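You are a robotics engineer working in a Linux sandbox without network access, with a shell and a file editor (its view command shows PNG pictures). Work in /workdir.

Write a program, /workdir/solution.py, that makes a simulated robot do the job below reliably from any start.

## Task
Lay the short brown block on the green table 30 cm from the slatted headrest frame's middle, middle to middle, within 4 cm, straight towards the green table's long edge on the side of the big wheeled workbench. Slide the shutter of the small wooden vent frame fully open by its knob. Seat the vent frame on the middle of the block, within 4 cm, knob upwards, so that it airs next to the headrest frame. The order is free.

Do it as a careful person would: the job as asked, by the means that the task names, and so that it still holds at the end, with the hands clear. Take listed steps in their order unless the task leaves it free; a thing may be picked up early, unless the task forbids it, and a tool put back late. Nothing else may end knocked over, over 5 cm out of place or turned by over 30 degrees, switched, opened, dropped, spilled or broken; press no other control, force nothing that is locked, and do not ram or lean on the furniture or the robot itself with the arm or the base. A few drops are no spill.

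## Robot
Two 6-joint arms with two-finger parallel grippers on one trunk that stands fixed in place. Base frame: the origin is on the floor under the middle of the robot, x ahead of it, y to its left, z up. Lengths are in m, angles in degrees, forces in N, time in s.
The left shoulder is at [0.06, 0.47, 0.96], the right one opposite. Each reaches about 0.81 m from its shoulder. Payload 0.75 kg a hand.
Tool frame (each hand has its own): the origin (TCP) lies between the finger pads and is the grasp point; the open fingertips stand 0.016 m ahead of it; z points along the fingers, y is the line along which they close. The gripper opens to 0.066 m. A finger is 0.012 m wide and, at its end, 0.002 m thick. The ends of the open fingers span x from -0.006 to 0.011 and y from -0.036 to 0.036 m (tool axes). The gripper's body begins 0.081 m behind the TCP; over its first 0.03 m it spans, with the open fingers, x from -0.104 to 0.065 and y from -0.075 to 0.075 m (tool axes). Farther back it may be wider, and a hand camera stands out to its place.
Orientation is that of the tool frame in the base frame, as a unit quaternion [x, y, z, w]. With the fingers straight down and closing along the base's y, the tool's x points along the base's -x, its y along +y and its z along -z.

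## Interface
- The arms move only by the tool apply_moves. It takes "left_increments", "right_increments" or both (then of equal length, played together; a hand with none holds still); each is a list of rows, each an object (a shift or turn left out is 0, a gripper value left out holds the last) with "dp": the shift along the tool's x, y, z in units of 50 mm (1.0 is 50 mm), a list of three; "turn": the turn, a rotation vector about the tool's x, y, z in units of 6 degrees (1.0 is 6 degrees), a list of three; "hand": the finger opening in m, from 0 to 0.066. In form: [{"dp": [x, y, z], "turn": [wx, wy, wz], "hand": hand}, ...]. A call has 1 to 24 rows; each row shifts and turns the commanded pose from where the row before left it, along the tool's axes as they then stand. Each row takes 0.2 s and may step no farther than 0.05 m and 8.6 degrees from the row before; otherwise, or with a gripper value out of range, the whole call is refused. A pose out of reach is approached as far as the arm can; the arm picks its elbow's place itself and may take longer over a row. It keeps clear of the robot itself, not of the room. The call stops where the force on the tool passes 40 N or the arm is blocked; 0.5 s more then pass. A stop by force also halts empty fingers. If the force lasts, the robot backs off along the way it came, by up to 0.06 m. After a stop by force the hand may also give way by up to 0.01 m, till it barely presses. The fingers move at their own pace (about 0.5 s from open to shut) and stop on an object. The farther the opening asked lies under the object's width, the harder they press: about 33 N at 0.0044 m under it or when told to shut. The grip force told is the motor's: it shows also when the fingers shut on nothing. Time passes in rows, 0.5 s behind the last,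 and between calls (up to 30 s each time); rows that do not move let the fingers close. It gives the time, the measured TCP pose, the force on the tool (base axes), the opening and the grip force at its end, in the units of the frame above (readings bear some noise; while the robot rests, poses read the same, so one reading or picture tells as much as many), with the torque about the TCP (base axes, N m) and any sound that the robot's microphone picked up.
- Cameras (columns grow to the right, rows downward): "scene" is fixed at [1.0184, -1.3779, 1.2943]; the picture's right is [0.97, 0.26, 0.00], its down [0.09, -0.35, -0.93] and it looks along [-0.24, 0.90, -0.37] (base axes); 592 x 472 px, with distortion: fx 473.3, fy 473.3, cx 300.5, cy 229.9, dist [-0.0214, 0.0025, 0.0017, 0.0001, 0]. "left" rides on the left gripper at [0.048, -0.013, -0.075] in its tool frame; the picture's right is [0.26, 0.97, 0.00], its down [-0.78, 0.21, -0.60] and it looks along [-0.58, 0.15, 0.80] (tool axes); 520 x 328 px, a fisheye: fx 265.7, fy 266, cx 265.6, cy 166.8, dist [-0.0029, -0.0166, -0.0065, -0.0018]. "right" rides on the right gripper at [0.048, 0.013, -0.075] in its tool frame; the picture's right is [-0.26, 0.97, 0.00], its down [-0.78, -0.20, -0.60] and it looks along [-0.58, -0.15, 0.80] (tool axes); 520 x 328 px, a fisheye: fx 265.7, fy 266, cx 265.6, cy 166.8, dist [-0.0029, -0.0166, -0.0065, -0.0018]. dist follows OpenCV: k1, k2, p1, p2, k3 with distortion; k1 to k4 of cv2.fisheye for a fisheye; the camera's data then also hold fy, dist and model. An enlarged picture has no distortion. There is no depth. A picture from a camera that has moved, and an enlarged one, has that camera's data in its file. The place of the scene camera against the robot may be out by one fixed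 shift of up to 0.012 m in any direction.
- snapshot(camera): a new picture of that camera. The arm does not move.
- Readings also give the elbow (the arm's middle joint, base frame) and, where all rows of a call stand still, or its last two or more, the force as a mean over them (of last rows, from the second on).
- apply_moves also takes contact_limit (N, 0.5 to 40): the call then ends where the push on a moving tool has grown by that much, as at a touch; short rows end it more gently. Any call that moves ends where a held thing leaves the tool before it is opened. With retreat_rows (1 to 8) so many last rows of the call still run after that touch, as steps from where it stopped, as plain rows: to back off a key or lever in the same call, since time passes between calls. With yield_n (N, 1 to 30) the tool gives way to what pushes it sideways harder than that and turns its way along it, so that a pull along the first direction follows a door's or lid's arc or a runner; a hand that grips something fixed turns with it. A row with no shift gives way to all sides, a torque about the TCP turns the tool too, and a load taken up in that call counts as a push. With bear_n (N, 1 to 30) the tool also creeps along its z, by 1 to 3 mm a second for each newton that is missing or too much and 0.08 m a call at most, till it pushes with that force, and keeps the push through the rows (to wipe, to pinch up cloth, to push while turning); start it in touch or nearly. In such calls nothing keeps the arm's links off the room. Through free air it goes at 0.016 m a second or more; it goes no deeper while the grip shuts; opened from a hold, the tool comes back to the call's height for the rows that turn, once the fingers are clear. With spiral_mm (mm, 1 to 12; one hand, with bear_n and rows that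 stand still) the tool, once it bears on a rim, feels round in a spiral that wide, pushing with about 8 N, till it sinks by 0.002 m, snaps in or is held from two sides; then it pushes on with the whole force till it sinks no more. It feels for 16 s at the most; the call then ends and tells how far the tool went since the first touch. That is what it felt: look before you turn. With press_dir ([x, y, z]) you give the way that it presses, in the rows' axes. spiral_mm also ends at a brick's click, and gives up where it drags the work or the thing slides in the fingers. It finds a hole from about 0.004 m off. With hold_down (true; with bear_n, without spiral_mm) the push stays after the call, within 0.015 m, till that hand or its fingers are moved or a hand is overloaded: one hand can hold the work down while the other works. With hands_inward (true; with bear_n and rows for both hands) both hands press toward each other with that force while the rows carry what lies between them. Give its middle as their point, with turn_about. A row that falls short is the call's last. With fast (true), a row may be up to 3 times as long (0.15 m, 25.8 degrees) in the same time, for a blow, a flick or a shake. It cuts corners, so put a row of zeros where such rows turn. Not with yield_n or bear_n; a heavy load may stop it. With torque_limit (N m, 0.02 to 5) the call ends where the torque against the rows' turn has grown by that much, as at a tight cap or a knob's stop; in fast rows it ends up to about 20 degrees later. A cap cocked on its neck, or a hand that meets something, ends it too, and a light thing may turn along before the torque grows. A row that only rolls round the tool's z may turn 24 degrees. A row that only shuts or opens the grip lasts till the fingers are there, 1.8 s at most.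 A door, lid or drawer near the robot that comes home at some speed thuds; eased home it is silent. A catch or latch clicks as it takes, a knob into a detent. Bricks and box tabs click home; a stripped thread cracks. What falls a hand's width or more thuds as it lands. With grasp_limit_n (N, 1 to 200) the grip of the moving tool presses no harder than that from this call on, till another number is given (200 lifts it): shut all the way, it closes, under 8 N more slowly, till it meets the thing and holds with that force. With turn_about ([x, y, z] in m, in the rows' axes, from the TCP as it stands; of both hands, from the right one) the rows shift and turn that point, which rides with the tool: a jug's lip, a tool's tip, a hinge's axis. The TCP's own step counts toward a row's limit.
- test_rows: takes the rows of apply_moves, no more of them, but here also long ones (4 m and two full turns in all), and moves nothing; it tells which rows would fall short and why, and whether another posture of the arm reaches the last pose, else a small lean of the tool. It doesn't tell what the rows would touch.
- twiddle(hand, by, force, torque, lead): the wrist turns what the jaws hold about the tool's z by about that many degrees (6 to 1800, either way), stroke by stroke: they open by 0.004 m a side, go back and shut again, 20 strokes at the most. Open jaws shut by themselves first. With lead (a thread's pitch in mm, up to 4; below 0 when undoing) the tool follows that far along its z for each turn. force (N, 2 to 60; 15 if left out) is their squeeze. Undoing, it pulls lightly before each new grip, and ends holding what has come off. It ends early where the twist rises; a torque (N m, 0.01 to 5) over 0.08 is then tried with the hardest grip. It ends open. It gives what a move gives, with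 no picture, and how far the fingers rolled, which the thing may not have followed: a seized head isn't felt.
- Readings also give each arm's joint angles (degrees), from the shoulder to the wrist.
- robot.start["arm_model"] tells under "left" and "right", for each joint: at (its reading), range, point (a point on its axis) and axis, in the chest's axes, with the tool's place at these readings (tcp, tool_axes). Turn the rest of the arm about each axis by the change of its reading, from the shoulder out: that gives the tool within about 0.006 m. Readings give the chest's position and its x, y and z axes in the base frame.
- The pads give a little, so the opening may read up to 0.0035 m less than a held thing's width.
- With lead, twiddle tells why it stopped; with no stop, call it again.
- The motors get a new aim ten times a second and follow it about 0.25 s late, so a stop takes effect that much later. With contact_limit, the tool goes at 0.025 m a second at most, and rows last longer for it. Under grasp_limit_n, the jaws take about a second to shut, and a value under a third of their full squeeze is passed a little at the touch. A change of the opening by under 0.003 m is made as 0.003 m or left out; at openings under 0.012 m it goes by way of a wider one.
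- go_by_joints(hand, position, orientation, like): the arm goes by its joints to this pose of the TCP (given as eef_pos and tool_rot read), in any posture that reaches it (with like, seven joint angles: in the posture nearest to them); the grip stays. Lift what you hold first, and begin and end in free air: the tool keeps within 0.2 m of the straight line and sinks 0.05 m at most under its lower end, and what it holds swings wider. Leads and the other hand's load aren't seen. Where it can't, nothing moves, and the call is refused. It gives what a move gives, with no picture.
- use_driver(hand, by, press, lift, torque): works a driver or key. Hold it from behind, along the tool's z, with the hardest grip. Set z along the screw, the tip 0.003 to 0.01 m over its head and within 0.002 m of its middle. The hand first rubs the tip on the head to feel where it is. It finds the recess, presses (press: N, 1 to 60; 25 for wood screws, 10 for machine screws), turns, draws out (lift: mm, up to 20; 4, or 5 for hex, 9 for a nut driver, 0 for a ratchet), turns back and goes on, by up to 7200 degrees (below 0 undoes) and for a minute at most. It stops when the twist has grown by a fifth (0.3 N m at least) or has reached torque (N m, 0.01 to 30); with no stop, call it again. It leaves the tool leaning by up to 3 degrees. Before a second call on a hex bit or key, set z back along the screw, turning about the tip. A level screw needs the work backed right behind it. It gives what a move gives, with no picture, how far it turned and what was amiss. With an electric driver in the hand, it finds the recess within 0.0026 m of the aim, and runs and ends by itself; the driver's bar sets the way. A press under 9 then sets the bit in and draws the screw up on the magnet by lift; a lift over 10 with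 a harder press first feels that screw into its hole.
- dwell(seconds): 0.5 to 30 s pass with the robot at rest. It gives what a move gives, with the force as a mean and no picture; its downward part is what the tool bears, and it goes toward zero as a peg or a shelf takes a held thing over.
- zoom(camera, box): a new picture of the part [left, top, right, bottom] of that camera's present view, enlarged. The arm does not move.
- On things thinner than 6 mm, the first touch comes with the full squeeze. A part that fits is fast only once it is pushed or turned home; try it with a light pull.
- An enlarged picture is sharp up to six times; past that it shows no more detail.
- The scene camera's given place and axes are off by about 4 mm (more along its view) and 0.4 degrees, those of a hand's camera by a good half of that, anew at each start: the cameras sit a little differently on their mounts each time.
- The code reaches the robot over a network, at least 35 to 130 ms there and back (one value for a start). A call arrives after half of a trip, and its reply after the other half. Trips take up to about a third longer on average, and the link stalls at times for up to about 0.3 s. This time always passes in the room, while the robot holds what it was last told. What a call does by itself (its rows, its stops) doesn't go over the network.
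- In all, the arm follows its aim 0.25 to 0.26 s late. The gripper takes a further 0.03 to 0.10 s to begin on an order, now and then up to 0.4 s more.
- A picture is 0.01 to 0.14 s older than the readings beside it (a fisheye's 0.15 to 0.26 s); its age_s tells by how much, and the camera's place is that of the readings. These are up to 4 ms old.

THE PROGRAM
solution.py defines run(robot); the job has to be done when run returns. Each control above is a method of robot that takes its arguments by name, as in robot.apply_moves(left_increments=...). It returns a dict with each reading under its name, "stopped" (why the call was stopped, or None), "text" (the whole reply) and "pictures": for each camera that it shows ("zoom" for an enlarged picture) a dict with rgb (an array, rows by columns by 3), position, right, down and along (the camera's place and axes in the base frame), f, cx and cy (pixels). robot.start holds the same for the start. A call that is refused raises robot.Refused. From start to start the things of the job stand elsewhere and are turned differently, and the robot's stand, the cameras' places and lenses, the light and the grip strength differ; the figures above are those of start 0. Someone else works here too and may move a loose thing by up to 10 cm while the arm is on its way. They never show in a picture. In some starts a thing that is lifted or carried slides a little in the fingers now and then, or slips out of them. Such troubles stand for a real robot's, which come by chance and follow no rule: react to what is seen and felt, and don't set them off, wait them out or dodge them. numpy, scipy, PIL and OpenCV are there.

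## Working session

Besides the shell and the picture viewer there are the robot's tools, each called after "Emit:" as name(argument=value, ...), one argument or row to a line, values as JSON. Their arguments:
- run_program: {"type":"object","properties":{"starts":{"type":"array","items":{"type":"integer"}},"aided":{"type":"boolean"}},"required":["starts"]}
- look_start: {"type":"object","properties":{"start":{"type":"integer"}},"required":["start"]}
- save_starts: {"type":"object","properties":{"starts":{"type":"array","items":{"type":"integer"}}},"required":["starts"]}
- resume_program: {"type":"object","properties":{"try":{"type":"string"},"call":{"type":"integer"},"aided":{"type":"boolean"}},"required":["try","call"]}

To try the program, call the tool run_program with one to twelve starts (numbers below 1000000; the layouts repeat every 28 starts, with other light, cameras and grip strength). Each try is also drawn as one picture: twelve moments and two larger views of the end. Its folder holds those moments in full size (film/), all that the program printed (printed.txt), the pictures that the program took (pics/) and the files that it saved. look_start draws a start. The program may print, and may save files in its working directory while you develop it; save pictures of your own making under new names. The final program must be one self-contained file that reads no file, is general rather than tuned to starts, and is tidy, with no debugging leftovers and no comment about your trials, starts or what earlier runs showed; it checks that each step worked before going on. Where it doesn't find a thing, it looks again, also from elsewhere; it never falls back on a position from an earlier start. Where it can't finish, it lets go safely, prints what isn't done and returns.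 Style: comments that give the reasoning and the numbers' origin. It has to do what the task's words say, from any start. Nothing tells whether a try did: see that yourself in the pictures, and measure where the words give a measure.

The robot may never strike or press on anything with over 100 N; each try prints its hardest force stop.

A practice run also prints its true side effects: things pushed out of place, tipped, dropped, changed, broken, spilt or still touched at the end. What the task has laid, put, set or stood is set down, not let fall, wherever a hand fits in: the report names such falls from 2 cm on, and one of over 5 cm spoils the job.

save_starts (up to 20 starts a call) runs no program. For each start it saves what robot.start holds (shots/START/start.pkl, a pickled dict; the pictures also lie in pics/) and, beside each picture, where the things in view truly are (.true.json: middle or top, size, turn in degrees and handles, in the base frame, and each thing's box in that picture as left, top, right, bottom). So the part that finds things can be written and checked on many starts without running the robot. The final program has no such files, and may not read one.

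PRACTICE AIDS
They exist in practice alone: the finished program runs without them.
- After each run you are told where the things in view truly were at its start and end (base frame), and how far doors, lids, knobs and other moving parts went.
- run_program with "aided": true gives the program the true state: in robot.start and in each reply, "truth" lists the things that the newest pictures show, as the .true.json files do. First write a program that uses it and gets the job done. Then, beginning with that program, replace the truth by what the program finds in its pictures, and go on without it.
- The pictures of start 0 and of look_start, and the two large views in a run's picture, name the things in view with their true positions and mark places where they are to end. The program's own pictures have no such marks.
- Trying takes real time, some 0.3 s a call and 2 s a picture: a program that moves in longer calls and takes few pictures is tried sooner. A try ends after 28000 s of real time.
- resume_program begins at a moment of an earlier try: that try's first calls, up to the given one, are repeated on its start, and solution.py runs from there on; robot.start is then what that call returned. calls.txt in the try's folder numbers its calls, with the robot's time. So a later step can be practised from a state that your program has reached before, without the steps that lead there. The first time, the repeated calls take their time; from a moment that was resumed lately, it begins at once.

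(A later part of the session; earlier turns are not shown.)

```bash
cd /workdir; cat parts/50_job.py
```

```text
# ----------------------------------------------------------------- the job

LAY, SLIDE, SEAT = "lay the block", "open the shutter", "seat the vent"
SPACING = 0.30      # from the headrest's middle to the block's
NEAR = 0.022        # of the 4 cm allowed, the rest is kept for errors of measurement
GRIPPED = {"block": (0.054, 0.0625), "vent": (0.016, 0.026)}    # the openings read on them
OPENING = {"block": OPEN, "vent": 0.05}     # at 5 cm the fingers stay between the vent's rails
DEAD_END = 14       # the cost of a stop with no way on: more than any two moves that do get there


def trouble(what):
    print(f"Trouble: {what}.")
    return False


def opening_way(thing):
    """Whatever pushes on the knob of an open shutter has to push it this way, or it would close."""
    return thing.pose.rot[:, 0] * (thing.slide > TRAVEL / 2)


class Job:
    def __init__(self, robot):
        self.arms = [Arm(robot, "left"), Arm(robot, "right")]
        self.sight = Sight(robot, self.arms)
        self.table = self.area = None
        self.undone, self.misses = [LAY, SLIDE, SEAT], 0

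    def thing(self, name):
        return self.sight.things[name]

    def note_table(self):
        """The workbench stands on the left as one looks along the table from the work
        area to the boards. The boards lie within 3 degrees of the table's axis; a
        headrest that lies like them is square to the table and gives it more exactly."""
        boards = self.sight.boards
        skew = wrap(self.thing("headrest").pose.yaw - boards.yaw, 90)
        self.table = lying(boards.pos, boards.yaw + (skew if abs(skew) < 4 else 0))
        # Between things that lie on the table there is table, to put things down on.
        corners = self.table.inverse()(np.vstack([thing.corners() for thing in self.sight.things.values()]))
        self.area = corners.min(0)[:2], corners.max(0)[:2]

    @property
    def goal(self):
        return self.thing("headrest").pose.pos + SPACING * self.table.rot[:, 1]

    def review(self):
        """Note the steps of the task that don't hold, by the last survey."""
        block, vent = self.thing("block"), self.thing("vent")
        seated = vent.pose.pos[2] == BLOCK_TOP and apart(vent.pose.pos, block.pose.pos) < NEAR + 0.006
        done = {LAY: apart(block.pose.pos, self.goal) < NEAR, SLIDE: vent.slide > TRAVEL - 0.0035, SEAT: seated}
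        self.undone = [step for step, holds in done.items() if not holds]

    # -- choosing the next move

    def planner(self, thing, kind=Carrying, ignoring="block"):
        """The vent is lifted over the block; all else is in a thing's way."""
        others = [other for other in self.sight.others(thing.name) if kind.drags and other.name == "block"
                  or other.name != ignoring]
        return kind(self.arms, thing, obstacles_of(others + [Thing("boards", self.sight.boards)]))

    def stops(self, thing, turnings, keep_free):
        """Poses all over the work area in which a thing can be left for the while."""
        low, high = self.area
        places = self.table([(x, y, 0) for x in np.arange(low[0], high[0], 0.03)
                             for y in np.arange(low[1], high[1], 0.03)])
        spots = stacked([lying(place, thing.pose.yaw + turning) for place in places
                         for turning in turnings if apart(place, thing.pose.pos) > 0.04])
        soles = spots[:, None](sole_points(thing.name))
        within = self.table.inverse()(soles)[..., :2]
        fits = ((within > low - 0.01) & (within < high + 0.01)).all((1, 2))
        if thing.name == "vent":
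            blocks = [self.thing("block")] + [Thing("block", pose) for pose in keep_free]
            fits &= clearance(obstacles_of(blocks), soles).min(-1) > 0.035
        return spots[fits]

    def seating_cost(self, yaw):
        """How awkward it is to bring the open vent to the goal at this yaw."""
        vent = Thing("vent", lying(self.goal, yaw, BLOCK_TOP), TRAVEL)
        holding = self.planner(vent).best(stacked([vent.pose]), np.zeros(1))[0] / 2
        return min(holding + (wrap(yaw - self.thing("vent").pose.yaw) / 100) ** 2, 3)

    def goals(self, name):
        """The poses in which a thing may end, and their costs."""
        block, found = self.thing("block").pose, []
        if name == "block":
            # It should lie so that the vent goes along it.
            for yaw in block.yaw + np.arange(0, 180, 15):
                seating = min(self.seating_cost(yaw), self.seating_cost(yaw + 180))
                found += [(lying(self.goal, yaw + flip), seating) for flip in (0, 180)]
        else:
            # Open, the vent's weight lies 25 mm toward the knob. Along the block that is
            # well borne; the more it lies across, the more it is set back for that.
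            middle = self.goal if LAY in self.undone else block.pos
            for turning in range(0, 360, 15):
                across, yaw = abs(heading(turning)[1]), block.yaw + turning
                found.append((lying(middle - 0.016 * across * heading(yaw), yaw, BLOCK_TOP), 2.5 * across ** 2))
        # For the sake of reach or room, either may be put 12 mm aside.
        found += [(pose.shifted(0.012 * heading(way)), cost + 1.2) for pose, cost in found for way in range(0, 360, 60)]
        poses, costs = zip(*found)
        return stacked(poses), np.array(costs) - min(costs)

    def plan_stop(self, thing, goals, ignoring="block", keep_free=()):
        """The best way to a stop from which the thing can go on to its goals, and its cost.
        A stop with no such way on is a last resort, to try again from there."""
        options = [(np.inf, None)]
        for kind, turnings in ((Carrying, range(0, 360, 30)), (Dragging, [0])):
            stops = self.stops(thing, turnings, keep_free)
            # A vent that lies on the block would drag that along.
            if not len(stops.pos) or (kind.drags and thing.pose.pos[2] > TABLE_Z):
                continue
            onward = np.minimum(self.planner(thing).onward(stops, *goals) + 1.5, DEAD_END)
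            for _ in range(4):
                cost, plan = self.planner(thing, kind, ignoring).best(stops, onward)
                if plan is None:
                    break
                # That estimate knows nothing of obstacles, so the way on is planned in full.
                stop = plan.route[-1]
                off = np.linalg.norm(stops.pos - stop.pos, axis=-1) + np.abs(wrap(stops.yaw - stop.yaw))
                full = min(self.planner(thing.at(stop), Carrying, ignoring).best(*goals)[0] + 1.5, DEAD_END)
                options.append((cost - onward[off.argmin()] + full, plan))
                if full < DEAD_END or onward[off.argmin()] == DEAD_END:
                    break
                onward[off < 0.05] = DEAD_END
        return min(options, key=lambda option: option[0])

    def plan_move(self, thing, ignoring="block"):
        """Straight to the goal, or by way of a stop where that is much easier or the only way."""
        goals = self.goals(thing.name)
        options = [self.planner(thing, Carrying, ignoring).best(*goals)]
        if options[0][0] > 3:
            options.append(self.plan_stop(thing, goals, ignoring))
        if options[0][0] > 3 and thing.name == "block":
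            # Dragging is inexact, so it takes the block all the way only where little else does.
            straight = stacked([lying(self.goal, thing.pose.yaw)])
            options.append(self.planner(thing, Dragging, ignoring).best(straight, np.array([10.0])))
        return min(options, key=lambda option: option[0])

    def step(self):
        """Do the next thing that is needed. False if there is no way to."""
        block, vent, undone = self.thing("block"), self.thing("vent"), self.undone
        if LAY in undone:
            cost, plan = (np.inf, None) if self.sight.block_is_covered() else self.plan_move(block)
            if cost > DEAD_END and self.clear_vent_away(cost):
                return True
            if plan or SLIDE not in undone:
                return self.shift(block, plan)
        if undone == [SEAT]:
            return self.shift(vent, self.plan_move(vent)[1])
        # Pressing on its knob would tip a vent that lies across the block or askew.
        lengthwise = SEAT not in undone and abs(wrap(vent.pose.yaw - block.pose.yaw, 180)) < 25
        plan = self.planner(vent).sliding() if vent.pose.pos[2] == TABLE_Z or lengthwise else None
        if plan:
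            return self.open_shutter(vent, plan)
        return self.shift(vent, self.plan_stop(vent, self.goals("vent"))[1])

    def clear_vent_away(self, cost):
        """Move the vent aside if laying the block then costs less, by more than that move is worth."""
        vent = self.thing("vent")
        free_cost, plan = self.plan_move(self.thing("block"), ignoring="vent")
        if free_cost + DEAD_END / 3 >= cost:
            return False
        keep_free = along(plan.route, 0.05, 30) + [lying(self.goal, plan.route[-1].yaw)]
        return self.shift(vent, self.plan_stop(vent, self.goals("vent"), keep_free=keep_free)[1])

    # -- moves

    def approach(self, thing, plan):
        """Bring the open hand down to its grip, looking again as it comes nearer."""
        arm = plan.arm

        def above(height):
            return raised(plan.tool(thing.pose), height)

        self.sight.rest(but=arm)
        arm.swing(arm.joints_at(above(0.11)), OPEN)
        # Scene camera and arm disagree by up to 2 cm; a miss again and again may be more of that.
        met = self.sight.meet(arm, thing, 0.025 + 0.01 * self.misses, 3.0)
        self.misses = 0 if met else self.misses + 1
        if not met:
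            return trouble(f"the {thing.name} is not where it was seen")
        if arm.strain(plan.tool(stacked(plan.route)), 0.1).max() == np.inf:
            return trouble(f"the {thing.name} lies farther off than it seemed")
        # The block leaves the fingers 3 mm on each side.
        spare = 0.0012 if thing.name == "block" and not plan.drags else 0.004
        for height in (0.06, 0.038, 0.029) + (CLEAR,) * 4:
            if not arm.settle(above(height), spare + (height - CLEAR) / 4 + 0.001):
                return trouble(f"the hand can't get over the {thing.name}")
            if not self.sight.meet(arm, thing, 0.018, 1.0):
                return trouble(f"the {thing.name} is not where it was seen")
            error = (above(height).inverse() * arm.tool).pos
            if height < 0.03 and abs(error[1]) < spare and np.linalg.norm(error) < 0.004:
                break
        if plan.drags or OPENING[thing.name] < OPEN:
            arm.fingers(0.0 if plan.drags else OPENING[thing.name])
        for _ in range(2):
            arm.move(above(0.0), step=0.007)
            short = arm.tool.pos[2] - above(0.0).pos[2]
            if not 0.002 < short < 0.012:
                break
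        return short < 0.012 or trouble(f"the fingers landed on the {thing.name}")

    def holds(self, arm, thing):
        low, high = GRIPPED[thing.name]
        return low < arm.gap < high

    def take(self, thing, plan):
        """Grip the thing or, to drag it, stand on it. False where that failed."""
        taken = self.approach(thing, plan)
        if taken and not plan.drags:
            plan.arm.fingers(0.0)
            taken = self.holds(plan.arm, thing) or trouble(f"the fingers didn't get the {thing.name}")
        if not taken:
            plan.arm.failures.append(plan.arm.joints_at(plan.tool(thing.pose)))
        return taken

    def withdraw(self, arm, thing):
        """Take any push off the tool, open the fingers and go straight up."""
        held = self.holds(arm, thing)
        arm.move(arm.tool.shifted(0.004 * held * opening_way(thing)), step=0.01, pressing=True)
        if held:
            arm.fingers(OPENING[thing.name])
        tool = arm.tool
        arm.move(tool.shifted(0.035 * UP), step=0.009)
        arm.move(raised(tool, 0.1))

    def shift(self, thing, plan):
        if plan is None:
            return False
        print(f"{'Dragging' if plan.drags else 'Carrying'} the {thing.name} with the {plan.arm.side} hand.")
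        if self.take(thing, plan):
            (self.drag if plan.drags else self.carry)(thing, plan)
        self.withdraw(plan.arm, thing)
        return True

    def drag(self, thing, plan):
        # Some 8 N are enough for the tips to take it along.
        depth = plan.arm.bear_down(plan.tool(thing.pose), 0.012, 0.007, 8)
        tools = [plan.tool(pose).shifted(-depth * UP) for pose in along(plan.route, 0.02, 10)]
        plan.arm.move(*tools, step=0.01, pressing=True)
        thing.pose = plan.route[-1]

    def held_pose(self, arm, thing, held):
        """The thing in the tool's frame, seen anew: it may have sagged or slid."""
        seen = fit(arm.view(), thing.at(arm.tool * held), arm.tool.pos, 4.0, 0.005, self.sight.others(thing.name))
        return arm.tool.inverse() * seen.pose if seen.support > GOOD and seen.shown > 0.12 else held

    def flight(self, thing, route):
        """The route in steps of 2 cm, just above the table and, near the block, above that."""
        poses = stacked([lying(pose.pos, pose.yaw) for pose in along(route, 0.02, 7)])
        room = clearance(obstacles_of([self.thing("block")]), poses[:, None](sole_points(thing.name)))[:, 0]
        floors = np.where((room < 0.06) & (thing.name == "vent"), BLOCK_TOP, TABLE_Z)
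        return [lying(pose.pos, pose.yaw, floor + LIFT) for pose, floor in zip(poses, floors)]

    def carry(self, thing, plan):
        """Lift the gripped thing a little, take it along the route and set it down."""
        arm, end = plan.arm, plan.route[-1]
        gripped = held = arm.tool.inverse() * thing.pose
        thing.doubt = 0.012     # the arm's frame drifts by that much over a long way

        def tool_at(pose):
            """The tool pose that puts the thing there, making up for a sag of up to 6 degrees."""
            sag = np.linalg.norm(turn_vector(held.rot @ gripped.rot.T))
            rot = pose.rot @ gripped.toward(held, min(1, 6 / (sag + 1e-6))).rot.T
            corners = thing.at(Pose(rot=rot) * held).corners()
            return Pose([*(pose.pos - rot @ held.pos)[:2], pose.pos[2] - corners[:, 2].min()], rot)

        # The way goes in short stages: after each the grip is checked and the height made good.
        flight, passed, going = self.flight(thing, plan.route), [], True
        flight[0] = flight[0].shifted(0.008 * opening_way(thing))   # taking up the load, the hand sways by 4 mm
        while going and len(passed) < len(flight):
            stage = flight[len(passed):][:4 if passed else 1]
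            going = arm.move(*map(tool_at, stage), step=0.012) and self.holds(arm, thing)
            if going:
                held = self.held_pose(arm, thing, held)
                going = arm.settle(tool_at(stage[-1]), 0.004, 0.012) and self.holds(arm, thing)
            thing.pose = arm.tool * held
            if going and end.pos[2] == BLOCK_TOP and self.sight.was_moved("block", 0.4):
                going = trouble("the block was moved")
            passed += stage if going else []
        thing.pose = lying(thing.pose.pos, thing.pose.yaw)
        if not self.holds(arm, thing):
            arm.failures.append(arm.joints_at(plan.tool(plan.route[0])))
            trouble(f"the {thing.name} slipped out of the fingers")
            return
        if not going:
            # Back by 4 cm at least, to where there is bare table under it or to where it came from.
            trouble(f"the {thing.name} is taken back and set down")
            back = self.flight(thing, [thing.pose, *passed[::-1], plan.route[0]])
            free = next((k for k, pose in enumerate(back) if k > 1 and pose.pos[2] < BLOCK_TOP), None)
            end = lying(back[free].pos, back[free].yaw) if free else plan.route[0]
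            arm.move(*map(tool_at, back[:free]), step=0.012)
        # From 6 mm above, down to a touch of some 5 N. Pressing, the arm gives way outward:
        # where that would close the shutter, the hand comes in on a slant.
        way, tool = opening_way(thing), tool_at(end)
        slant = way * max(way @ unit((SHOULDER[arm.side] - end.pos) * [1, 1, 0]), 0)
        start = tool.shifted(0.006 * (UP - slant))
        arm.move(start, step=0.006)
        arm.bear_down(start, 0.036, 0.004, 5, 0.7 * slant, tool.pos[2] + 0.004)
        thing.pose = end

    def open_shutter(self, vent, plan):
        arm = plan.arm
        print(f"Opening the shutter with the {arm.side} hand.")
        if self.take(vent, plan):
            # The frame would slide sooner than its shutter, unless pressed on the table
            # with about 14 N. At the stop it does come along, which shows that it is reached.
            start, axis = arm.tool, vent.pose.rot[:, 0]
            pressed = start.shifted(-arm.bear_down(start, 0.015, 0.013, 12) * UP)
            wanted = TRAVEL - vent.slide + 0.005
            for beyond in (0.0, 0.007, 0.014, 0.021):
                going = arm.move(pressed.shifted((wanted + beyond) * axis), step=0.008, pressing=True)
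                gone = (arm.tool.pos - start.pos) @ axis
                if gone > wanted or not going or not self.holds(arm, vent):
                    break
            slide = min(vent.slide + gone, TRAVEL)
            vent.pose, vent.slide = vent.pose.shifted((vent.slide + gone - slide) * axis), slide
        self.withdraw(arm, vent)
        return True

    def do(self):
        """Look, do what is next needed, and look again."""
        sight = self.sight
        sight.rest()
        for _ in range(3):
            if sight.boards is None:
                sight.first_look()
        if sight.boards is None:
            return trouble("the table's boards don't show, so its direction is unknown")
        sight.align_arms()
        for moves_left in range(18, -1, -1):    # three to five moves do it; the others are for mishaps
            missing = sight.survey() and sight.survey()
            if missing:
                return trouble(f"the {missing[0]} can't be found")
            if self.table is None:
                self.note_table()
            self.review()
            if not self.undone or not moves_left:
                break
            if not self.step():
                return trouble("no way of going on is within reach")
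        return not self.undone


def run(robot):
    job = Job(robot)
    job.do()            # each of its moves ends with the thing set down and let go
    job.sight.rest()
    print("Not done: " + ", ".join(job.undone) + "." if job.undone else "The job is done.")
```

```bash
cd /workdir; cat parts/30_arm.py parts/35_plan.py
```

```text
# ---------------------------------------------------------------- the arms
# Lengths and ranges are those of robot.start["arm_model"]. The six joints turn
# about z, y, y, z, y, z in this order, and the last three meet in the wrist.

SHOULDER = {"left": np.array([0.06, 0.47, 0.96]), "right": np.array([0.06, -0.47, 0.96])}
UPPER_ARM, FOREARM, HAND_LENGTH = np.array([0.06, 0.0, 0.3]), 0.3, 0.2
OPEN = 0.066
# The lowest and highest angles that are planned with: short of the joints' stops,
# of a straight elbow and of a straight wrist, with room for corrections.
LIMITS = np.array([[-135, -80, 32, -120, 14, -160], [135, 67, 168, 120, 118, 160]])
EASY = np.array([[-90, -40, 65, -45, 32, -80], [90, 45, 145, 45, 95, 80]])
REST = np.array([0.0, -25, 95, 0, 85, 0])   # high up, clear of the other arm and of the view
# How far the joints' readings (degrees) and the scene camera's view (m) are commonly out.
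BIAS_SPREAD, OFFSET_SPREAD = np.array([1.0, 1.0, 1.3, 3.0, 2.0, 3.5]), 0.01


def joints_for(side, pos, rot):
    """The joint angles for tool poses (arrays of any shape). Out of reach,
    the elbow is straight, which is at 11 degrees."""
    wrist = pos - HAND_LENGTH * rot[..., 2] - SHOULDER[side]
    out, upper = np.hypot(wrist[..., 0], wrist[..., 1]), np.linalg.norm(UPPER_ARM)
    bend = np.arccos(np.clip(((wrist ** 2).sum(-1) - upper ** 2 - FOREARM ** 2)
                             / (2 * upper * FOREARM), -1, 1))
    swing = np.arctan2(wrist[..., 1], wrist[..., 0])
    lean = (np.arctan2(out, wrist[..., 2])
            - np.arctan2(FOREARM * np.sin(bend), upper + FOREARM * np.cos(bend)))
    forearm = Rotation.from_euler("ZY", np.stack([swing, lean + bend], -1).reshape(-1, 2))
    rest = forearm.inv().as_matrix().reshape(swing.shape + (3, 3)) @ rot
    crank = np.arctan2(UPPER_ARM[0], UPPER_ARM[2])
    return np.degrees(np.stack([swing, lean - crank, bend + crank,
                                np.arctan2(rest[..., 1, 2], rest[..., 0, 2]),
                                np.arccos(np.clip(rest[..., 2, 2], -1, 1)),
                                np.arctan2(rest[..., 2, 1], -rest[..., 2, 0])], -1))


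def tool_for(side, joints):
    forearm = turn("ZY", [joints[0], joints[1] + joints[2]])
    rot = forearm @ turn("ZYZ", joints[3:])
    return Pose(SHOULDER[side] + turn("ZY", joints[:2]) @ UPPER_ARM
                + FOREARM * forearm[:, 2] + HAND_LENGTH * rot[:, 2], rot)


def hand_rot(yaw, tilt):
    """Fingers down and closing across the heading `yaw`, their tips swung
    forward along that heading by `tilt`."""
    return turn("ZY", np.stack([yaw, 180 - tilt], -1).reshape(-1, 2)).reshape(np.shape(yaw) + (3, 3))


def slack(joints):
    """Degrees by which friction keeps each joint behind its command, as measured
    in free moves, less a fifth so that making up for it doesn't overshoot. The
    shoulder's grows with the load of the outstretched arm."""
    return np.array([0.13, 0.5 + 0.25 * np.sin(np.radians(max(joints[1], 0))), 0.32, 0.08, 0.18, 0.08])


class Arm:
    """One arm. It takes and tells tool poses in the frame in which the scene camera
    sees things. Each joint's reading is out by its `bias` and that camera by `offset`.
    Both are learnt whenever the hand's camera sees a thing that the scene camera saw."""

    def __init__(self, robot, side):
        self.robot, self.side = robot, side
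        self.bias, self.offset = np.zeros(6), np.zeros(3)
        self.failures = []      # the postures of grips that didn't work
        self.note(robot.start)
        self.anchor()
        self.mount = fit_mount(robot.start["pictures"][side], self.read, self.gap)

    def note(self, reply):
        self.read = Pose(reply[f"{self.side}_eef_pos"],
                         Rotation.from_quat(reply[f"{self.side}_tool_rot"]).as_matrix())
        self.joints = joints_for(self.side, self.read.pos, self.read.rot)
        self.gap, self.push = reply[f"{self.side}_finger_gap"], reply[f"{self.side}_force"][2]

    def anchor(self):
        """At the start and after a stop, the command lies where the tool is.
        `aim` is where the joints were last meant to be, `sense` the way they last went."""
        self.command, self.aim, self.sense = self.joints, self.joints, np.zeros(6)

    def tool_at(self, joints):
        return tool_for(self.side, joints + self.bias).shifted(self.offset)

    @property
    def tool(self):
        return self.tool_at(self.joints)

    def joints_at(self, target):
        return joints_for(self.side, target.pos - self.offset, target.rot) - self.bias

    def learn(self, seen):
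        """Change bias and offset as little as it takes for the tool to be where it was seen."""
        for _ in range(3):
            effects = [self.tool.error_to(self.tool_at(self.joints + 0.01 * change)) / 0.01
                       for change in np.diag(BIAS_SPREAD)] + list(OFFSET_SPREAD * np.eye(6)[:3])
            shares = np.linalg.lstsq(np.transpose(effects), self.tool.error_to(seen), rcond=None)[0]
            self.bias = self.bias + shares[:6] * BIAS_SPREAD
            self.offset = self.offset + shares[6:] * OFFSET_SPREAD

    def strain(self, targets, give=0.0):
        """0 for an easy posture, 1 more for each joint at its limit, and infinite where one lies
        beyond that by more than `give`. Failures in a like posture add to it, so another is tried."""
        joints = self.joints_at(targets)
        over = np.maximum(((joints[..., None, :] - EASY) / (LIMITS - EASY)).max(-2), 0)
        failures = sum(np.abs(joints - failure).max(-1) < 15 for failure in self.failures)
        return np.where(over.max(-1) > 1 + give, np.inf, (over ** 2).sum(-1) + 0.5 * failures ** 2)

    def view(self):
        picture = self.robot.snapshot(camera=self.side)["pictures"][self.side]
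        return View(picture, self.tool * self.mount)

    def order(self, control, **arguments):
        """Give the robot one order to move. False if it refused, or stopped the arm."""
        try:
            reply = control(**arguments)
        except self.robot.Refused as refusal:
            print(f"Refused: {refusal}")
            reply = None
        if reply:
            self.note(reply)
        if not reply or reply["stopped"]:
            self.anchor()
            return False
        return True

    def play(self, rows):
        """Run rows, 24 to a call, up to the first stop."""
        return all(self.order(self.robot.apply_moves, **{f"{self.side}_increments": rows[first:first + 24]})
                   for first in range(0, len(rows), 24))

    def follow(self, path, hand=None, pressing=False):
        """Take the joints along a path. The command leads each joint by its slack and by
        what it was last found to trail. False if the arm is stopped or stays far behind."""
        lead = self.command - self.aim - slack(self.aim) * self.sense
        last, mark, rows = tool_for(self.side, self.command), self.aim, []
        for joints in path:
            moved = np.abs(joints - mark) > 0.03
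            self.sense = np.where(moved, np.sign(joints - mark), self.sense)
            mark = np.where(moved, joints, mark)
            self.command = joints + lead + slack(joints) * self.sense
            for pose in steps_between(last, tool_for(self.side, self.command), 0.048, 8.0):
                step, last = last.inverse() * pose, pose
                rows.append({"dp": (step.pos / 0.05).tolist(), "turn": (turn_vector(step.rot) / 6).tolist()})
        if hand is not None:
            rows[0]["hand"] = hand
        if not self.play(rows + [{"dp": [0, 0, 0]}]):       # a still row lets the arm come to rest
            return False
        # Free, it trails by 15 mm at most. What a touch or a limit holds back is no trailing.
        short = np.linalg.norm(tool_for(self.side, path[-1]).pos - self.read.pos) > 0.03
        self.aim = path[-1] if pressing or short else self.joints
        return not short

    def move(self, *targets, step=0.02, pressing=False):
        """Go through the targets in straight lines, `step` m in each 0.2 s."""
        path = along([self.tool_at(self.aim), *targets], step, 200 * step)[1:]
        return self.follow([self.joints_at(pose) for pose in path], pressing=pressing)

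    def swing(self, joints, hand=None):
        """Go by the joints, well above the table: that passes no awkward posture."""
        count = int(np.abs(joints - self.aim).max() / 5) + 1
        return self.follow(list(np.linspace(self.aim, joints, count + 1)[1:]), hand)

    def settle(self, target, tolerance, step=0.02):
        """Move, then make up what is missing. False if the arm is stopped or can't get there."""
        for _ in range(4):
            error = self.tool.error_to(target)
            if np.linalg.norm(error[:3]) < tolerance and np.linalg.norm(error[3:]) < 1.2:
                break
            if not self.move(target, step=step):
                return False
        return np.linalg.norm(self.tool.pos - target.pos) < 0.012

    def go_to_rest(self):
        if np.abs(self.joints - REST).max() > 8 and not self.swing(REST, OPEN):
            rest = tool_for(self.side, REST)    # the robot's own way there needs no reckoning of ours
            self.order(self.robot.go_by_joints, hand=self.side, position=rest.pos.tolist(),
                       orientation=Rotation.from_matrix(rest.rot).as_quat().tolist())
            self.anchor()

    def bear_down(self, start, deepest, lag, force, drift=0.0, below=np.inf):
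        """Lower the hand from `start` in steps of 3 mm, each with a share `drift` of a side step,
        till it stays `lag` behind its aim or the push has grown by `force`. A stretched arm
        gives 1 mm for a newton or less and feels little; a folded one takes 4 N for that.
        Friction holds it back too, so a lag counts only once the tool is `below` that height.
        Returns how far below `start` the aim then is."""
        pushes, heights = [], [self.tool.pos[2]]
        for depth in np.arange(0.003, deepest + 1e-4, 0.003):
            going = self.move(start.shifted(depth * (drift - UP)), step=0.006, pressing=True)
            pushes.append(max(self.push, 3.0))      # going down, friction alone reads 3 N or more
            heights.append(self.tool.pos[2])
            held_back = start.pos[2] - depth + lag < heights[-1] < below and abs(heights[-2] - heights[-1]) < 0.0015
            if not going or held_back or pushes[-1] - min(pushes) > force:
                break
        return depth

    def fingers(self, opening):
        self.play([{"hand": opening}, {"dp": [0, 0, 0]}, {"dp": [0, 0, 0]}])


# ---------------------------------------------------------------- planning

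HAND_POINTS = np.array(     # on the open fingers, the gripper's body and the wrist, in the tool frame
    [(0.004, y, 0.016) for y in (-0.036, 0.036)]
    + list(product((-0.012, 0.016), (-0.047, 0.047), (-0.008,)))
    + list(product((-0.025, 0.025), (-0.065, 0.065), (-0.045,)))
    + list(product(np.linspace(-0.104, 0.065, 5), np.linspace(-0.075, 0.075, 4), (-0.081, -0.125)))
    + list(product((-0.04, 0.04), (-0.04, 0.04), (-0.2,))))
CLEAR = 0.028   # this far above their grip the fingertips are just clear of block or knob
LIFT = 0.015    # things are carried this far above what they pass, so a slip does no harm

# Where the fingertips can press on a thing to drag it: the block's top, the vent's rails.
DRAG_POINTS = {"block": list(product((-0.085, -0.04, 0, 0.04, 0.085), (-0.018, 0, 0.018), (0.025,)))
               + list(product((-0.094, 0.094), (-0.024, 0.024), (0.025,))),
               "vent": list(product((-0.11, -0.055, 0, 0.055, 0.11), (-0.052, 0.052), (0.028,)))}

# `tool` gives the tool's pose for a pose of the thing; `route` holds the thing's poses.
Plan = namedtuple("Plan", "arm tool drags route")


def obstacles_of(things):
    """Boxes to keep clear of, each as its middle's pose and its half sizes."""
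    found = []
    for thing in things:
        low, high = thing.boxes[:, 0:6:2], thing.boxes[:, 1:6:2]
        if thing.name != "chest":       # one box round it all, well down into the table
            low, high = [low.min(0) - 0.05 * UP], [high.max(0)]
        found += [(thing.pose * Pose((a + b) / 2), (b - a) / 2) for a, b in zip(low, high)]
    return found


def clearance(obstacles, points):
    """How far each set of points stays from each obstacle; below 0 inside it."""
    gaps = []
    for pose, half in obstacles:
        beyond = np.abs(pose.inverse()(points)) - half
        # Beside or inside a box only the level distance counts, so that depth is measured sideways.
        gaps.append(np.where(beyond[..., 2] > 0, beyond.max(-1), beyond[..., :2].max(-1)).min(-1))
    return np.stack(gaps, -1)


def raised(tools, height):
    """Tool poses this far above their grips. They go straight up till the tips are clear
    of the thing, then back along the fingers, so that the camera keeps it in view."""
    return tools.shifted(height * UP - max(height - CLEAR, 0) * tools.rot[..., 2] * [1, 1, 0])


def sole_points(name):
    """Points every 2 cm round a thing's underside and along its middle."""
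    x, y = SIZE[name][0] / 2, SIZE[name][1] / 2
    return np.array([(a, b, 0.0) for a in np.linspace(-x, x, round(100 * x) + 1)
                     for b in np.linspace(-y, y, round(100 * y) + 1 if abs(a) == x else 3)])


def routes(start, end):
    """Ways between two poses: straight, then turning early or late and with a detour."""
    yield [start, end]
    span = (end.pos - start.pos) * [1, 1, 0]
    for aside, share in product((0, 0.06, -0.06, 0.12, -0.12), (0.5, 0, 1)):
        middle = start.pos + span / 2 + aside * unit(np.cross(UP, span) + 1e-9)
        yield [start, Pose(middle, start.toward(end, share).rot), end]


class Carrying:
    """Finds the easiest way to carry one thing somewhere, past the obstacles.
    Costs are on the scale of Arm.strain."""
    drags = False

    def __init__(self, arms, thing, obstacles):
        self.arms, self.thing, self.obstacles = arms, thing, obstacles
        self.sole = sole_points(thing.name)
        grips, costs = zip(*self.ways_to_hold())
        self.grips, self.grip_costs = stacked(grips), np.array(costs)

    def ways_to_hold(self):
        """Tool poses in the thing's frame, and their costs. Tilting the hand adds
        reach; past 42 degrees its body would touch the thing."""
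        def grip(yaw, tilt, x, floor):
            """The pads' middle is over `x`, the fingers' ends 3.5 mm above `floor`."""
            rot = hand_rot(yaw, tilt)
            ends, pads = Pose(rot=rot)([[-0.002, 0, 0.016], [0.010, 0, 0.016]]), rot @ [0.004, 0, 0.009]
            return Pose([x - pads[0], -pads[1], floor + 0.0035 - ends[:, 2].min()], rot)

        tilts = (-24, -12, 0, 12, 22, 30, 36, 41)
        if self.thing.name == "vent":
            # By the knob, which is off its middle. Fingers that close along the vent keep it level
            # with a squeeze of 7 N; closing across it they do so by friction alone and need 20 N.
            return [(grip(yaw, tilt, knob_x(self.thing.slide), SHUTTER_TOP),
                     (tilt / 56) ** 2 + 0.8 * heading(yaw)[0] ** 2)
                    for yaw, tilt in product(range(0, 360, 30), tilts)]
        return [(grip(yaw, tilt, x, 0.0), (tilt / 64) ** 2 + (x / 0.035) ** 2)
                for yaw, tilt, x in product((0, 180), tilts, (-0.036, -0.018, 0, 0.018, 0.036))]

    def tools(self, arm, grips, poses):
        return poses * grips

    def moving_costs(self, distance, turning):
        return distance + (turning / 100) ** 2

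    def routes(self, end):
        return routes(self.thing.pose, end)

    def efforts(self, spots):
        """The effort of holding the thing at the spots, by arm, spot and grip."""
        return np.array([arm.strain(self.tools(arm, self.grips, spots[:, None]))
                         for arm in self.arms]) + self.grip_costs

    def room(self, poses):
        """The thing's clearances at the poses. It goes round things, never over them."""
        points = poses[:, None](self.sole)
        low, high = points * [1, 1, 0] + TABLE_Z * UP, points + (SIZE[self.thing.name][2] + LIFT) * UP
        return clearance(self.obstacles, np.concatenate([low, high], 1))

    def can_follow(self, plan, poses, least):
        """Whether the hand gets through the thing's poses, and away upwards from each."""
        tools = plan.tool(poses)
        return ((clearance(self.obstacles, tools[:, None](HAND_POINTS)) >= least).all()
                and np.isfinite(plan.arm.strain(tools) + plan.arm.strain(raised(tools, 0.1), 0.1)).all())

    def plan(self, arm, grip, route):
        return Plan(self.arms[arm], partial(self.tools, self.arms[arm], self.grips[grip]), self.drags, route)

    def best(self, spots, costs):
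        """The cheapest plan to one of the spots, given each spot's own cost, and what it costs."""
        start = stacked([self.thing.pose])
        crowding = np.maximum(1 - self.room(spots) / 0.04, 0).max(-1)
        costs = (costs + np.where(crowding > 0.75, np.inf, 2 * crowding ** 2) + self.moving_costs(
            np.linalg.norm(spots.pos - start.pos, axis=-1), np.abs(wrap(spots.yaw - start.yaw))))
        least = np.minimum(self.room(start)[0] - 0.003, 0.01)       # it may begin close to something
        taking = self.efforts(start)
        for arm, _, grip in np.argwhere(np.isfinite(taking)):
            if not self.can_follow(self.plan(arm, grip, None), start, least):
                taking[arm, 0, grip] = np.inf
        total, clear = taking + self.efforts(spots) + costs[:, None], {}
        for index in np.argsort(total, axis=None)[:5000]:
            arm, spot, grip = np.unravel_index(index, total.shape)
            if total[arm, spot, grip] == np.inf or len(clear) > 300:    # this bounds the time taken
                break
            plan = self.plan(arm, grip, None)
            if not self.can_follow(plan, spots[[spot]], least):
                continue
            if spot not in clear:
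                stepped = [(route, stacked(along(route, 0.025, 10))) for route in self.routes(spots[spot])]
                clear[spot] = [(route, poses) for route, poses in stepped if (self.room(poses) >= least).all()]
            for route, poses in clear[spot]:
                if self.can_follow(plan, poses, least):
                    return total[arm, spot, grip], plan._replace(route=route)
        return np.inf, None

    def onward(self, stops, goals, costs):
        """The cost of carrying the thing on from each stop to the best of the goals."""
        arriving = (self.efforts(goals) + costs[:, None]).min(1, keepdims=True)
        return (self.efforts(stops) + arriving).min((0, 2))

    def sliding(self):
        """The easiest plan for drawing the vent's knob to the open end, and a little beyond."""
        route = [self.thing.pose, self.thing.pose * Pose([TRAVEL - self.thing.slide + 0.015, 0, 0])]
        total = self.efforts(stacked(route)).sum(1)
        plans = (self.plan(*np.unravel_index(index, total.shape), route) for index in np.argsort(total, axis=None))
        return next((plan for plan in plans if self.can_follow(plan, stacked(along(route, 0.03, 10)), 0.008)), None)


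class Dragging(Carrying):
    """A thing too far off to be gripped is drawn nearer by the shut fingertips on its top."""
    drags = True

    def ways_to_hold(self):
        """Off its middle the thing turns. At its very corners the tips may slide off."""
        end = SIZE[self.thing.name][0] / 2 - 0.01
        return [(Pose([x, y, z]), 0.75 + (x / 0.1) ** 2 + (y / 0.03) ** 2 + 4 * (abs(x) > end))
                for x, y, z in DRAG_POINTS[self.thing.name]]

    def tools(self, arm, grips, poses):
        """The fingers point away from the shoulder, tilted as is easiest at that reach."""
        tips = poses(grips.pos)
        out = tips - SHOULDER[arm.side] - arm.offset
        tilt = np.interp(np.hypot(out[..., 0], out[..., 1]), (0.35, 0.55, 0.64, 0.69, 0.72), (0, 18, 29, 38, 50))
        rot = hand_rot(bearing(out), tilt)
        return Pose(tips - rot @ [0.009, 0, 0.016], rot)

    def moving_costs(self, distance, turning):
        return 12 * distance

    def routes(self, end):
        return [[self.thing.pose, end]]
```

```bash
cd /workdir; for f in bset t20 t21 t22 common lib goals tail; do echo "## $f"; cat dev/$f.py; done; nproc
```

```text
## bset
import os
os.environ['OMP_NUM_THREADS']='1'; os.environ['OPENBLAS_NUM_THREADS']='1'
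from lib import *
cv2.setNumThreads(1)
import multiprocessing as mp
def pic(path):
    j=json.load(open(path[:-4]+'.json')); j['rgb']=cv2.imread(path)[:,:,::-1]; return j
def truth(n):
    l=n%28
    yaw={2:90,15:90,19:-45}.get(l,0)
    top={2:(0.775,0.424),15:(0.625,0.374),19:(0.495,-0.742),10:(0.924,-0.275),17:(0.874,-0.175),21:(0.924,-0.225),23:(0.924,-0.225)}.get(l,(0.874,-0.225))
    return lying(top,yaw)
CASES=[(int(d.split('/')[-1]),d+'/pics/000_scene.png') for d in glob.glob('/workdir/shots/*')]
for d in glob.glob('/workdir/runs/02[68]_*')+glob.glob('/workdir/runs/030_*'):
    CASES.append((int(d.split('start')[-1]),sorted(glob.glob(d+'/pics/0*_scene.png'))[1]))
CASES.sort()
## t20
from bset import *
def one(c):
    n,f=c; v=View(pic(f)); b=find_boards(v); T=truth(n)
    if b is None: return n,None,None,v.camera.pos
    return n,wrap(b.yaw-T.yaw),T.inverse()(b.pos)[:2],v.camera.pos
with mp.Pool(2) as P: res=P.map(one,CASES)
for r in sorted(res,key=lambda r:(r[0]%28,r[0])):
    if r[1] is None or abs(r[1])>2.6: print(r[0]%28,*r)
e=np.array([r[1] for r in res if r[1] is not None]); print(len(res),np.percentile(e,[1,10,50,90,99]))
for l in range(28): print(l,np.median([r[2] for r in res if r[0]%28==l and r[1] is not None],0), np.median([r[1] for r in res if r[0]%28==l and r[1] is not None]))
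## t21
from bset import *
Y={0:.017,1:.137,2:.189,3:-.031,4:.137,5:.129,6:-.103,7:.201,8:-.079,9:-.079,10:.091,11:.101,12:.129,13:-.043,14:.081,15:.111,16:-.075,17:.055,18:.165,19:-.09,20:.201,21:.177,22:-.031,23:.113,24:.057,25:-.103,26:-.055,27:-.095}
out=[]
for n,f in CASES:
    v=View(pic(f)); B=truth(n)*Pose([-0.13,Y[n%28],0])
    pts=B([[(x,y,0.028) for x in np.arange(0,0.9,0.01)] for y in (-0.163,0,0.163)])
    vis=v.sample(v.project(pts))[1]
    out.append((vis.sum()*0.01,n,vis.sum(1),vis[:,0],f))
out.sort(key=lambda o:o[0])
for o in out[:12]: print(o[:4])
sheet([cv2.putText(cv2.imread(o[4]),str(o[1]),(5,25),0,0.8,(255,0,255),2) for o in out[:12]],4,'few.png',(480,383))
## t22
# each board alone: where it lies, and its size
from bset import *
import lib
Y={0:.017,1:.137,2:.189,3:-.031,4:.137,5:.129,6:-.103,7:.201,8:-.079,9:-.079,10:.091,11:.101,12:.129,13:-.043,14:.081,15:.111,16:-.075,17:.055,18:.165,19:-.09,20:.201,21:.177,22:-.031,23:.113,24:.057,25:-.103,26:-.055,27:-.095}
ims=[]
for n,f in CASES:
    v=View(pic(f)); T=truth(n); B=T*Pose([-0.13,Y[n%28],0])
    e=B.inverse()(v.camera.pos)
    if abs(e[1])<0.35 and e[0]>0.6 and len(ims)<12:
        pts=B([[(x,y,0.028) for x in np.arange(-0.1,1.0,0.002)] for y in np.arange(-0.3,0.3,0.002)])
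        im=np.ascontiguousarray(np.clip(v.sample(v.project(pts))[0],0,255).astype(np.uint8)[:,:,::-1])
        for y in (-0.163,0,0.163): cv2.rectangle(im,(50,int((y-.0375+.3)/.002)),(500,int((y+.0375+.3)/.002)),(0,0,255),1)
        ims.append(cv2.putText(im,str(n),(5,25),0,0.8,(255,0,255),2))
sheet(ims,3,'top.png')
## common
import pickle,json,glob,numpy as np,cv2,sys
def load(i):
    s=pickle.load(open(f'/workdir/shots/{i}/start.pkl','rb'))
    t={}
    for c in ('scene','left','right'):
        for th in json.load(open(f'/workdir/shots/{i}/pics/000_{c}.true.json'))['things']: t[th['name']]=th
    return s,t
def proj(p,X):
    A=np.array([p['right'],p['down'],p['along']]); q=(X-p['position'])@A.T
    m=p.get('model')
    if m=='fisheye':
        r=np.hypot(q[...,0],q[...,1]); th=np.arctan2(r,q[...,2]); k=p['dist']
        td=th*(1+k[0]*th**2+k[1]*th**4+k[2]*th**6+k[3]*th**8)
        x,y=q[...,0]/r*td,q[...,1]/r*td
    else:
        x,y=q[...,0]/q[...,2],q[...,1]/q[...,2]
        if m=='radial':
            k1,k2,p1,p2,k3=p['dist']; r2=x*x+y*y; g=1+k1*r2+k2*r2**2+k3*r2**3
            x,y=x*g+2*p1*x*y+p2*(r2+2*x*x),y*g+p1*(r2+2*y*y)+2*p2*x*y
    return np.stack([p['f']*x+p['cx'],p.get('fy',p['f'])*y+p['cy']],-1)
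## lib
import glob,pickle,json,sys,time
for f in sorted(glob.glob('/workdir/parts/*.py')): exec(compile(open(f).read(),f,'exec'))
np.set_printoptions(precision=3,suppress=True,linewidth=190)
from common import load
NM={'seasoned sample':'block','sliding vent':'vent','cabin headrest':'headrest'}
def true_thing(t,name):
    k=[a for a,b in NM.items() if b==name][0]
    if k not in t: return None
    return Thing(name,lying(t[k]['centre'],t[k]['yaw']),t['second vent shutter']['now'] if name=='vent' else 0)
def draw(view,things,scale=1,color=(0,0,255),im=None):
    if im is None:
        im=cv2.resize(np.clip(view.rgb,0,255).astype(np.uint8)[:,:,::-1],None,fx=scale,fy=scale,interpolation=cv2.INTER_CUBIC)
    for th in things:
        pts=outline(th,view.camera.pos)[0]
        for u in view.project(th.pose(pts)):
            if abs(u).max()<3000: cv2.circle(im,(int(((u[0]+.5)*scale-.5)*16),int(((u[1]+.5)*scale-.5)*16)),16,color,-1,cv2.LINE_AA,4)
    return im
def sheet(ims,cols,path,size=None):
    if size: ims=[cv2.resize(i,size,interpolation=cv2.INTER_AREA) for i in ims]
    ims=list(ims)+[ims[0]*0]*(-len(ims)%cols)
    cv2.imwrite(path,np.vstack([np.hstack(ims[k:k+cols]) for k in range(0,len(ims),cols)]))
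## goals
import json,glob,numpy as np
G={}
for p in glob.glob('/workdir/shots/*/pics/000_*.true.json'):
    n=int(p.split('/')[3])%28; T={t['name']:t for t in json.load(open(p))['things']}
    G.setdefault(n,{}).update({k:v for k,v in T.items() if k in('cabin headrest','green steel table')})
GOAL={}
for n in sorted(G):
    h=G[n].get('cabin headrest')
    if not h: continue
    yaw=np.radians(G[n]['green steel table']['yaw'] if 'green steel table' in G[n] else 180)
    GOAL[n]=np.array(h['centre'][:2])+0.3*np.array([np.sin(yaw),-np.cos(yaw)])
GOAL.setdefault(2,np.array([0.551,0.043])); GOAL.setdefault(19,np.array([0.250,-0.515]))
if __name__=='__main__':
    for n in range(28): print(n,GOAL.get(n,np.zeros(2)).round(3),{k:(v.get('centre') or v.get('top'),v['yaw']) for k,v in G[n].items()})
## tail


# ======== DEV TAIL ========
import time as _time, pickle as _pickle, traceback as _tb
np.set_printoptions(precision=4, suppress=True, linewidth=220)
_run, _LOG, _PICS, _T = run, [], [], {"t": 0, "truth": {}}
_print = print
def L(*a): _LOG.append("%6.1f " % _T["t"] + " ".join(str(x) for x in a))
def print(*a):
    L("PRINT", *a); _print("%.0f" % _T["t"], *a)
_NM = {'seasoned sample': 'block', 'sliding vent': 'vent', 'cabin headrest': 'headrest'}
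class _Proxy:
    def __init__(s, r):
        s.r, s.start, s.Refused = r, r.start, r.Refused; s.note(r.start); s.n = 0
    def note(s, rep):
        _T["t"] = rep.get("t", _T["t"])
        for x in rep.get("truth") or []:
            if x["name"] in _NM and "centre" in x: _T["truth"][_NM[x["name"]]] = x
            if x["name"] == "second vent shutter": _T["slide"] = x.get("now")
    def __getattr__(s, name):
        def call(**kw):
            rep = getattr(s.r, name)(**kw); s.note(rep); s.n += 1; _T["n"] = s.n
            if name == "apply_moves":
                side = "left" if "left_increments" in kw else "right"
                extra = [l for l in rep["text"].split("\n") if l and not l.startswith(("left", "right", "chest", "t:", "stops so far"))]
                L("   #%d" % s.n, side[0], len(kw[side + "_increments"]), "rows", rep[side + "_eef_pos"], "F", rep[side + "_force"], "gap", rep[side + "_finger_gap"], "grip", rep[side + "_finger_force"], rep["stopped"] or "", extra or "")
            else:
                L("   #%d" % s.n, name, kw)
            return rep
        return call
def _tr(name):
    x = _T["truth"].get(name)
    return "" if not x else "TRUE %s yaw %s tilt %s %s" % (x["centre"], x.get("yaw"), x.get("tilt"), _T.get("slide") if name == "vent" else "")
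def _th(t):
    return "None" if t is None else "%s %s yaw %.1f tilt %.1f slide %.4f sup %.2f shown %.2f" % (t.name, t.pose.pos, t.pose.yaw, t.pose.tilt, t.slide, t.support, t.shown)
def _wrap(cls, name, after):
    f = getattr(cls, name)
    def g(self, *a, **k):
        out = f(self, *a, **k); after(self, out, *a, **k); return out
    setattr(cls, name, g)
def _draw(view, thing, tag):
    im = np.ascontiguousarray(np.clip(view.rgb, 0, 255).astype(np.uint8)[:, :, ::-1])
    for u in view.project(thing.pose(outline(thing, view.camera.pos)[0])):
        if abs(u).max() < 3000: cv2.circle(im, (int(u[0] * 16), int(u[1] * 16)), 12, (0, 0, 255), -1, cv2.LINE_AA, 4)
    cv2.putText(im, "%s %.2f %.2f" % (tag, thing.support, thing.shown), (5, 18), 0, 0.55, (255, 0, 255), 2)
    _PICS.append((tag, cv2.imencode(".jpg", im)[1]))
_cv = convincing
def convincing(seen):
    out = _cv(seen)
    if not out: L("  unconvincing", _th(seen))
    return out
_en = examine_near
def examine_near(view, expected, *a, **k):
    t = _en(view, expected, *a, **k); L("  near", _th(t)); _draw(view, t, "#%d" % _T["n"]); return t
_wrap(Sight, "scene_fit", lambda s, out, name: L("scene_fit", name, _th(out), _tr(name)))
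_wrap(Sight, "hand_fit", lambda s, out, name: (L("hand_fit", name, _th(out), _tr(name)), _print("hand_fit", name, out is not None)))
_wrap(Sight, "meet", lambda s, out, arm, thing, *a, **k: L("meet", out, "bias", arm.bias.round(1), "offset", (arm.offset * 1e3).round(1), "tool in thing", (thing.pose.inverse()(arm.tool.pos) * 1e3).round(1), _tr(thing.name)))
_wrap(Arm, "settle", lambda s, out, target, *a: L("settle", out, "err", ((s.tool.pos - target.pos) * 1e3).round(1), turn_vector(s.tool.rot @ target.rot.T).round(1), "q", s.joints.round(0)))
_wrap(Job, "held_pose", lambda s, out, arm, thing, held: L("held", "same" if out is held else "", (out.pos * 1e3).round(1), "->", _th(thing.at(arm.tool * out)), _tr(thing.name)))
_wrap(Arm, "bear_down", lambda s, out, start, *a: L("bear_down depth %.0f" % (out * 1e3), "z - start %.1f" % ((s.tool.pos[2] - start.pos[2]) * 1e3), "push", s.push))
_wrap(Job, "note_table", lambda s, out: _print("goal", s.goal, "table %.1f boards %.1f" % (s.table.yaw, s.sight.boards.yaw)))
def _desc(self, th, plan):
    tools = plan.tool(stacked(plan.route)); g = th.pose.inverse() * tools[0]
    L('PLAN %s tilt %.0f at %s yaw %.0f via %d dyaw %.0f to %s q %s' % (plan.arm.side[0], np.degrees(np.arcsin(-g.rot[2, 0])), (g.pos * 1e3).round(), bearing(-g.rot[:, 0]), len(plan.route) - 2, wrap(plan.route[-1].yaw - plan.route[0].yaw), plan.route[-1].pos, plan.arm.joints_at(tools)[[0, -1]].round(0).tolist()))
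_ap = Job.approach
def _approach(self, th, plan):
    _desc(self, th, plan); return _ap(self, th, plan)
Job.approach = _approach
def run(robot):
    t0 = _time.process_time()
    try:
        _run(_Proxy(robot))
    except Exception:
        L(_tb.format_exc()); _print(_tb.format_exc()[-900:])
    finally:
        _print("calls", _T.get("n"), "cpu %.0f" % (_time.process_time() - t0))
        open("dev.log", "w").write("\n".join(_LOG) + "\n")
        _pickle.dump(_PICS, open("fits.pkl", "wb"))
2
```

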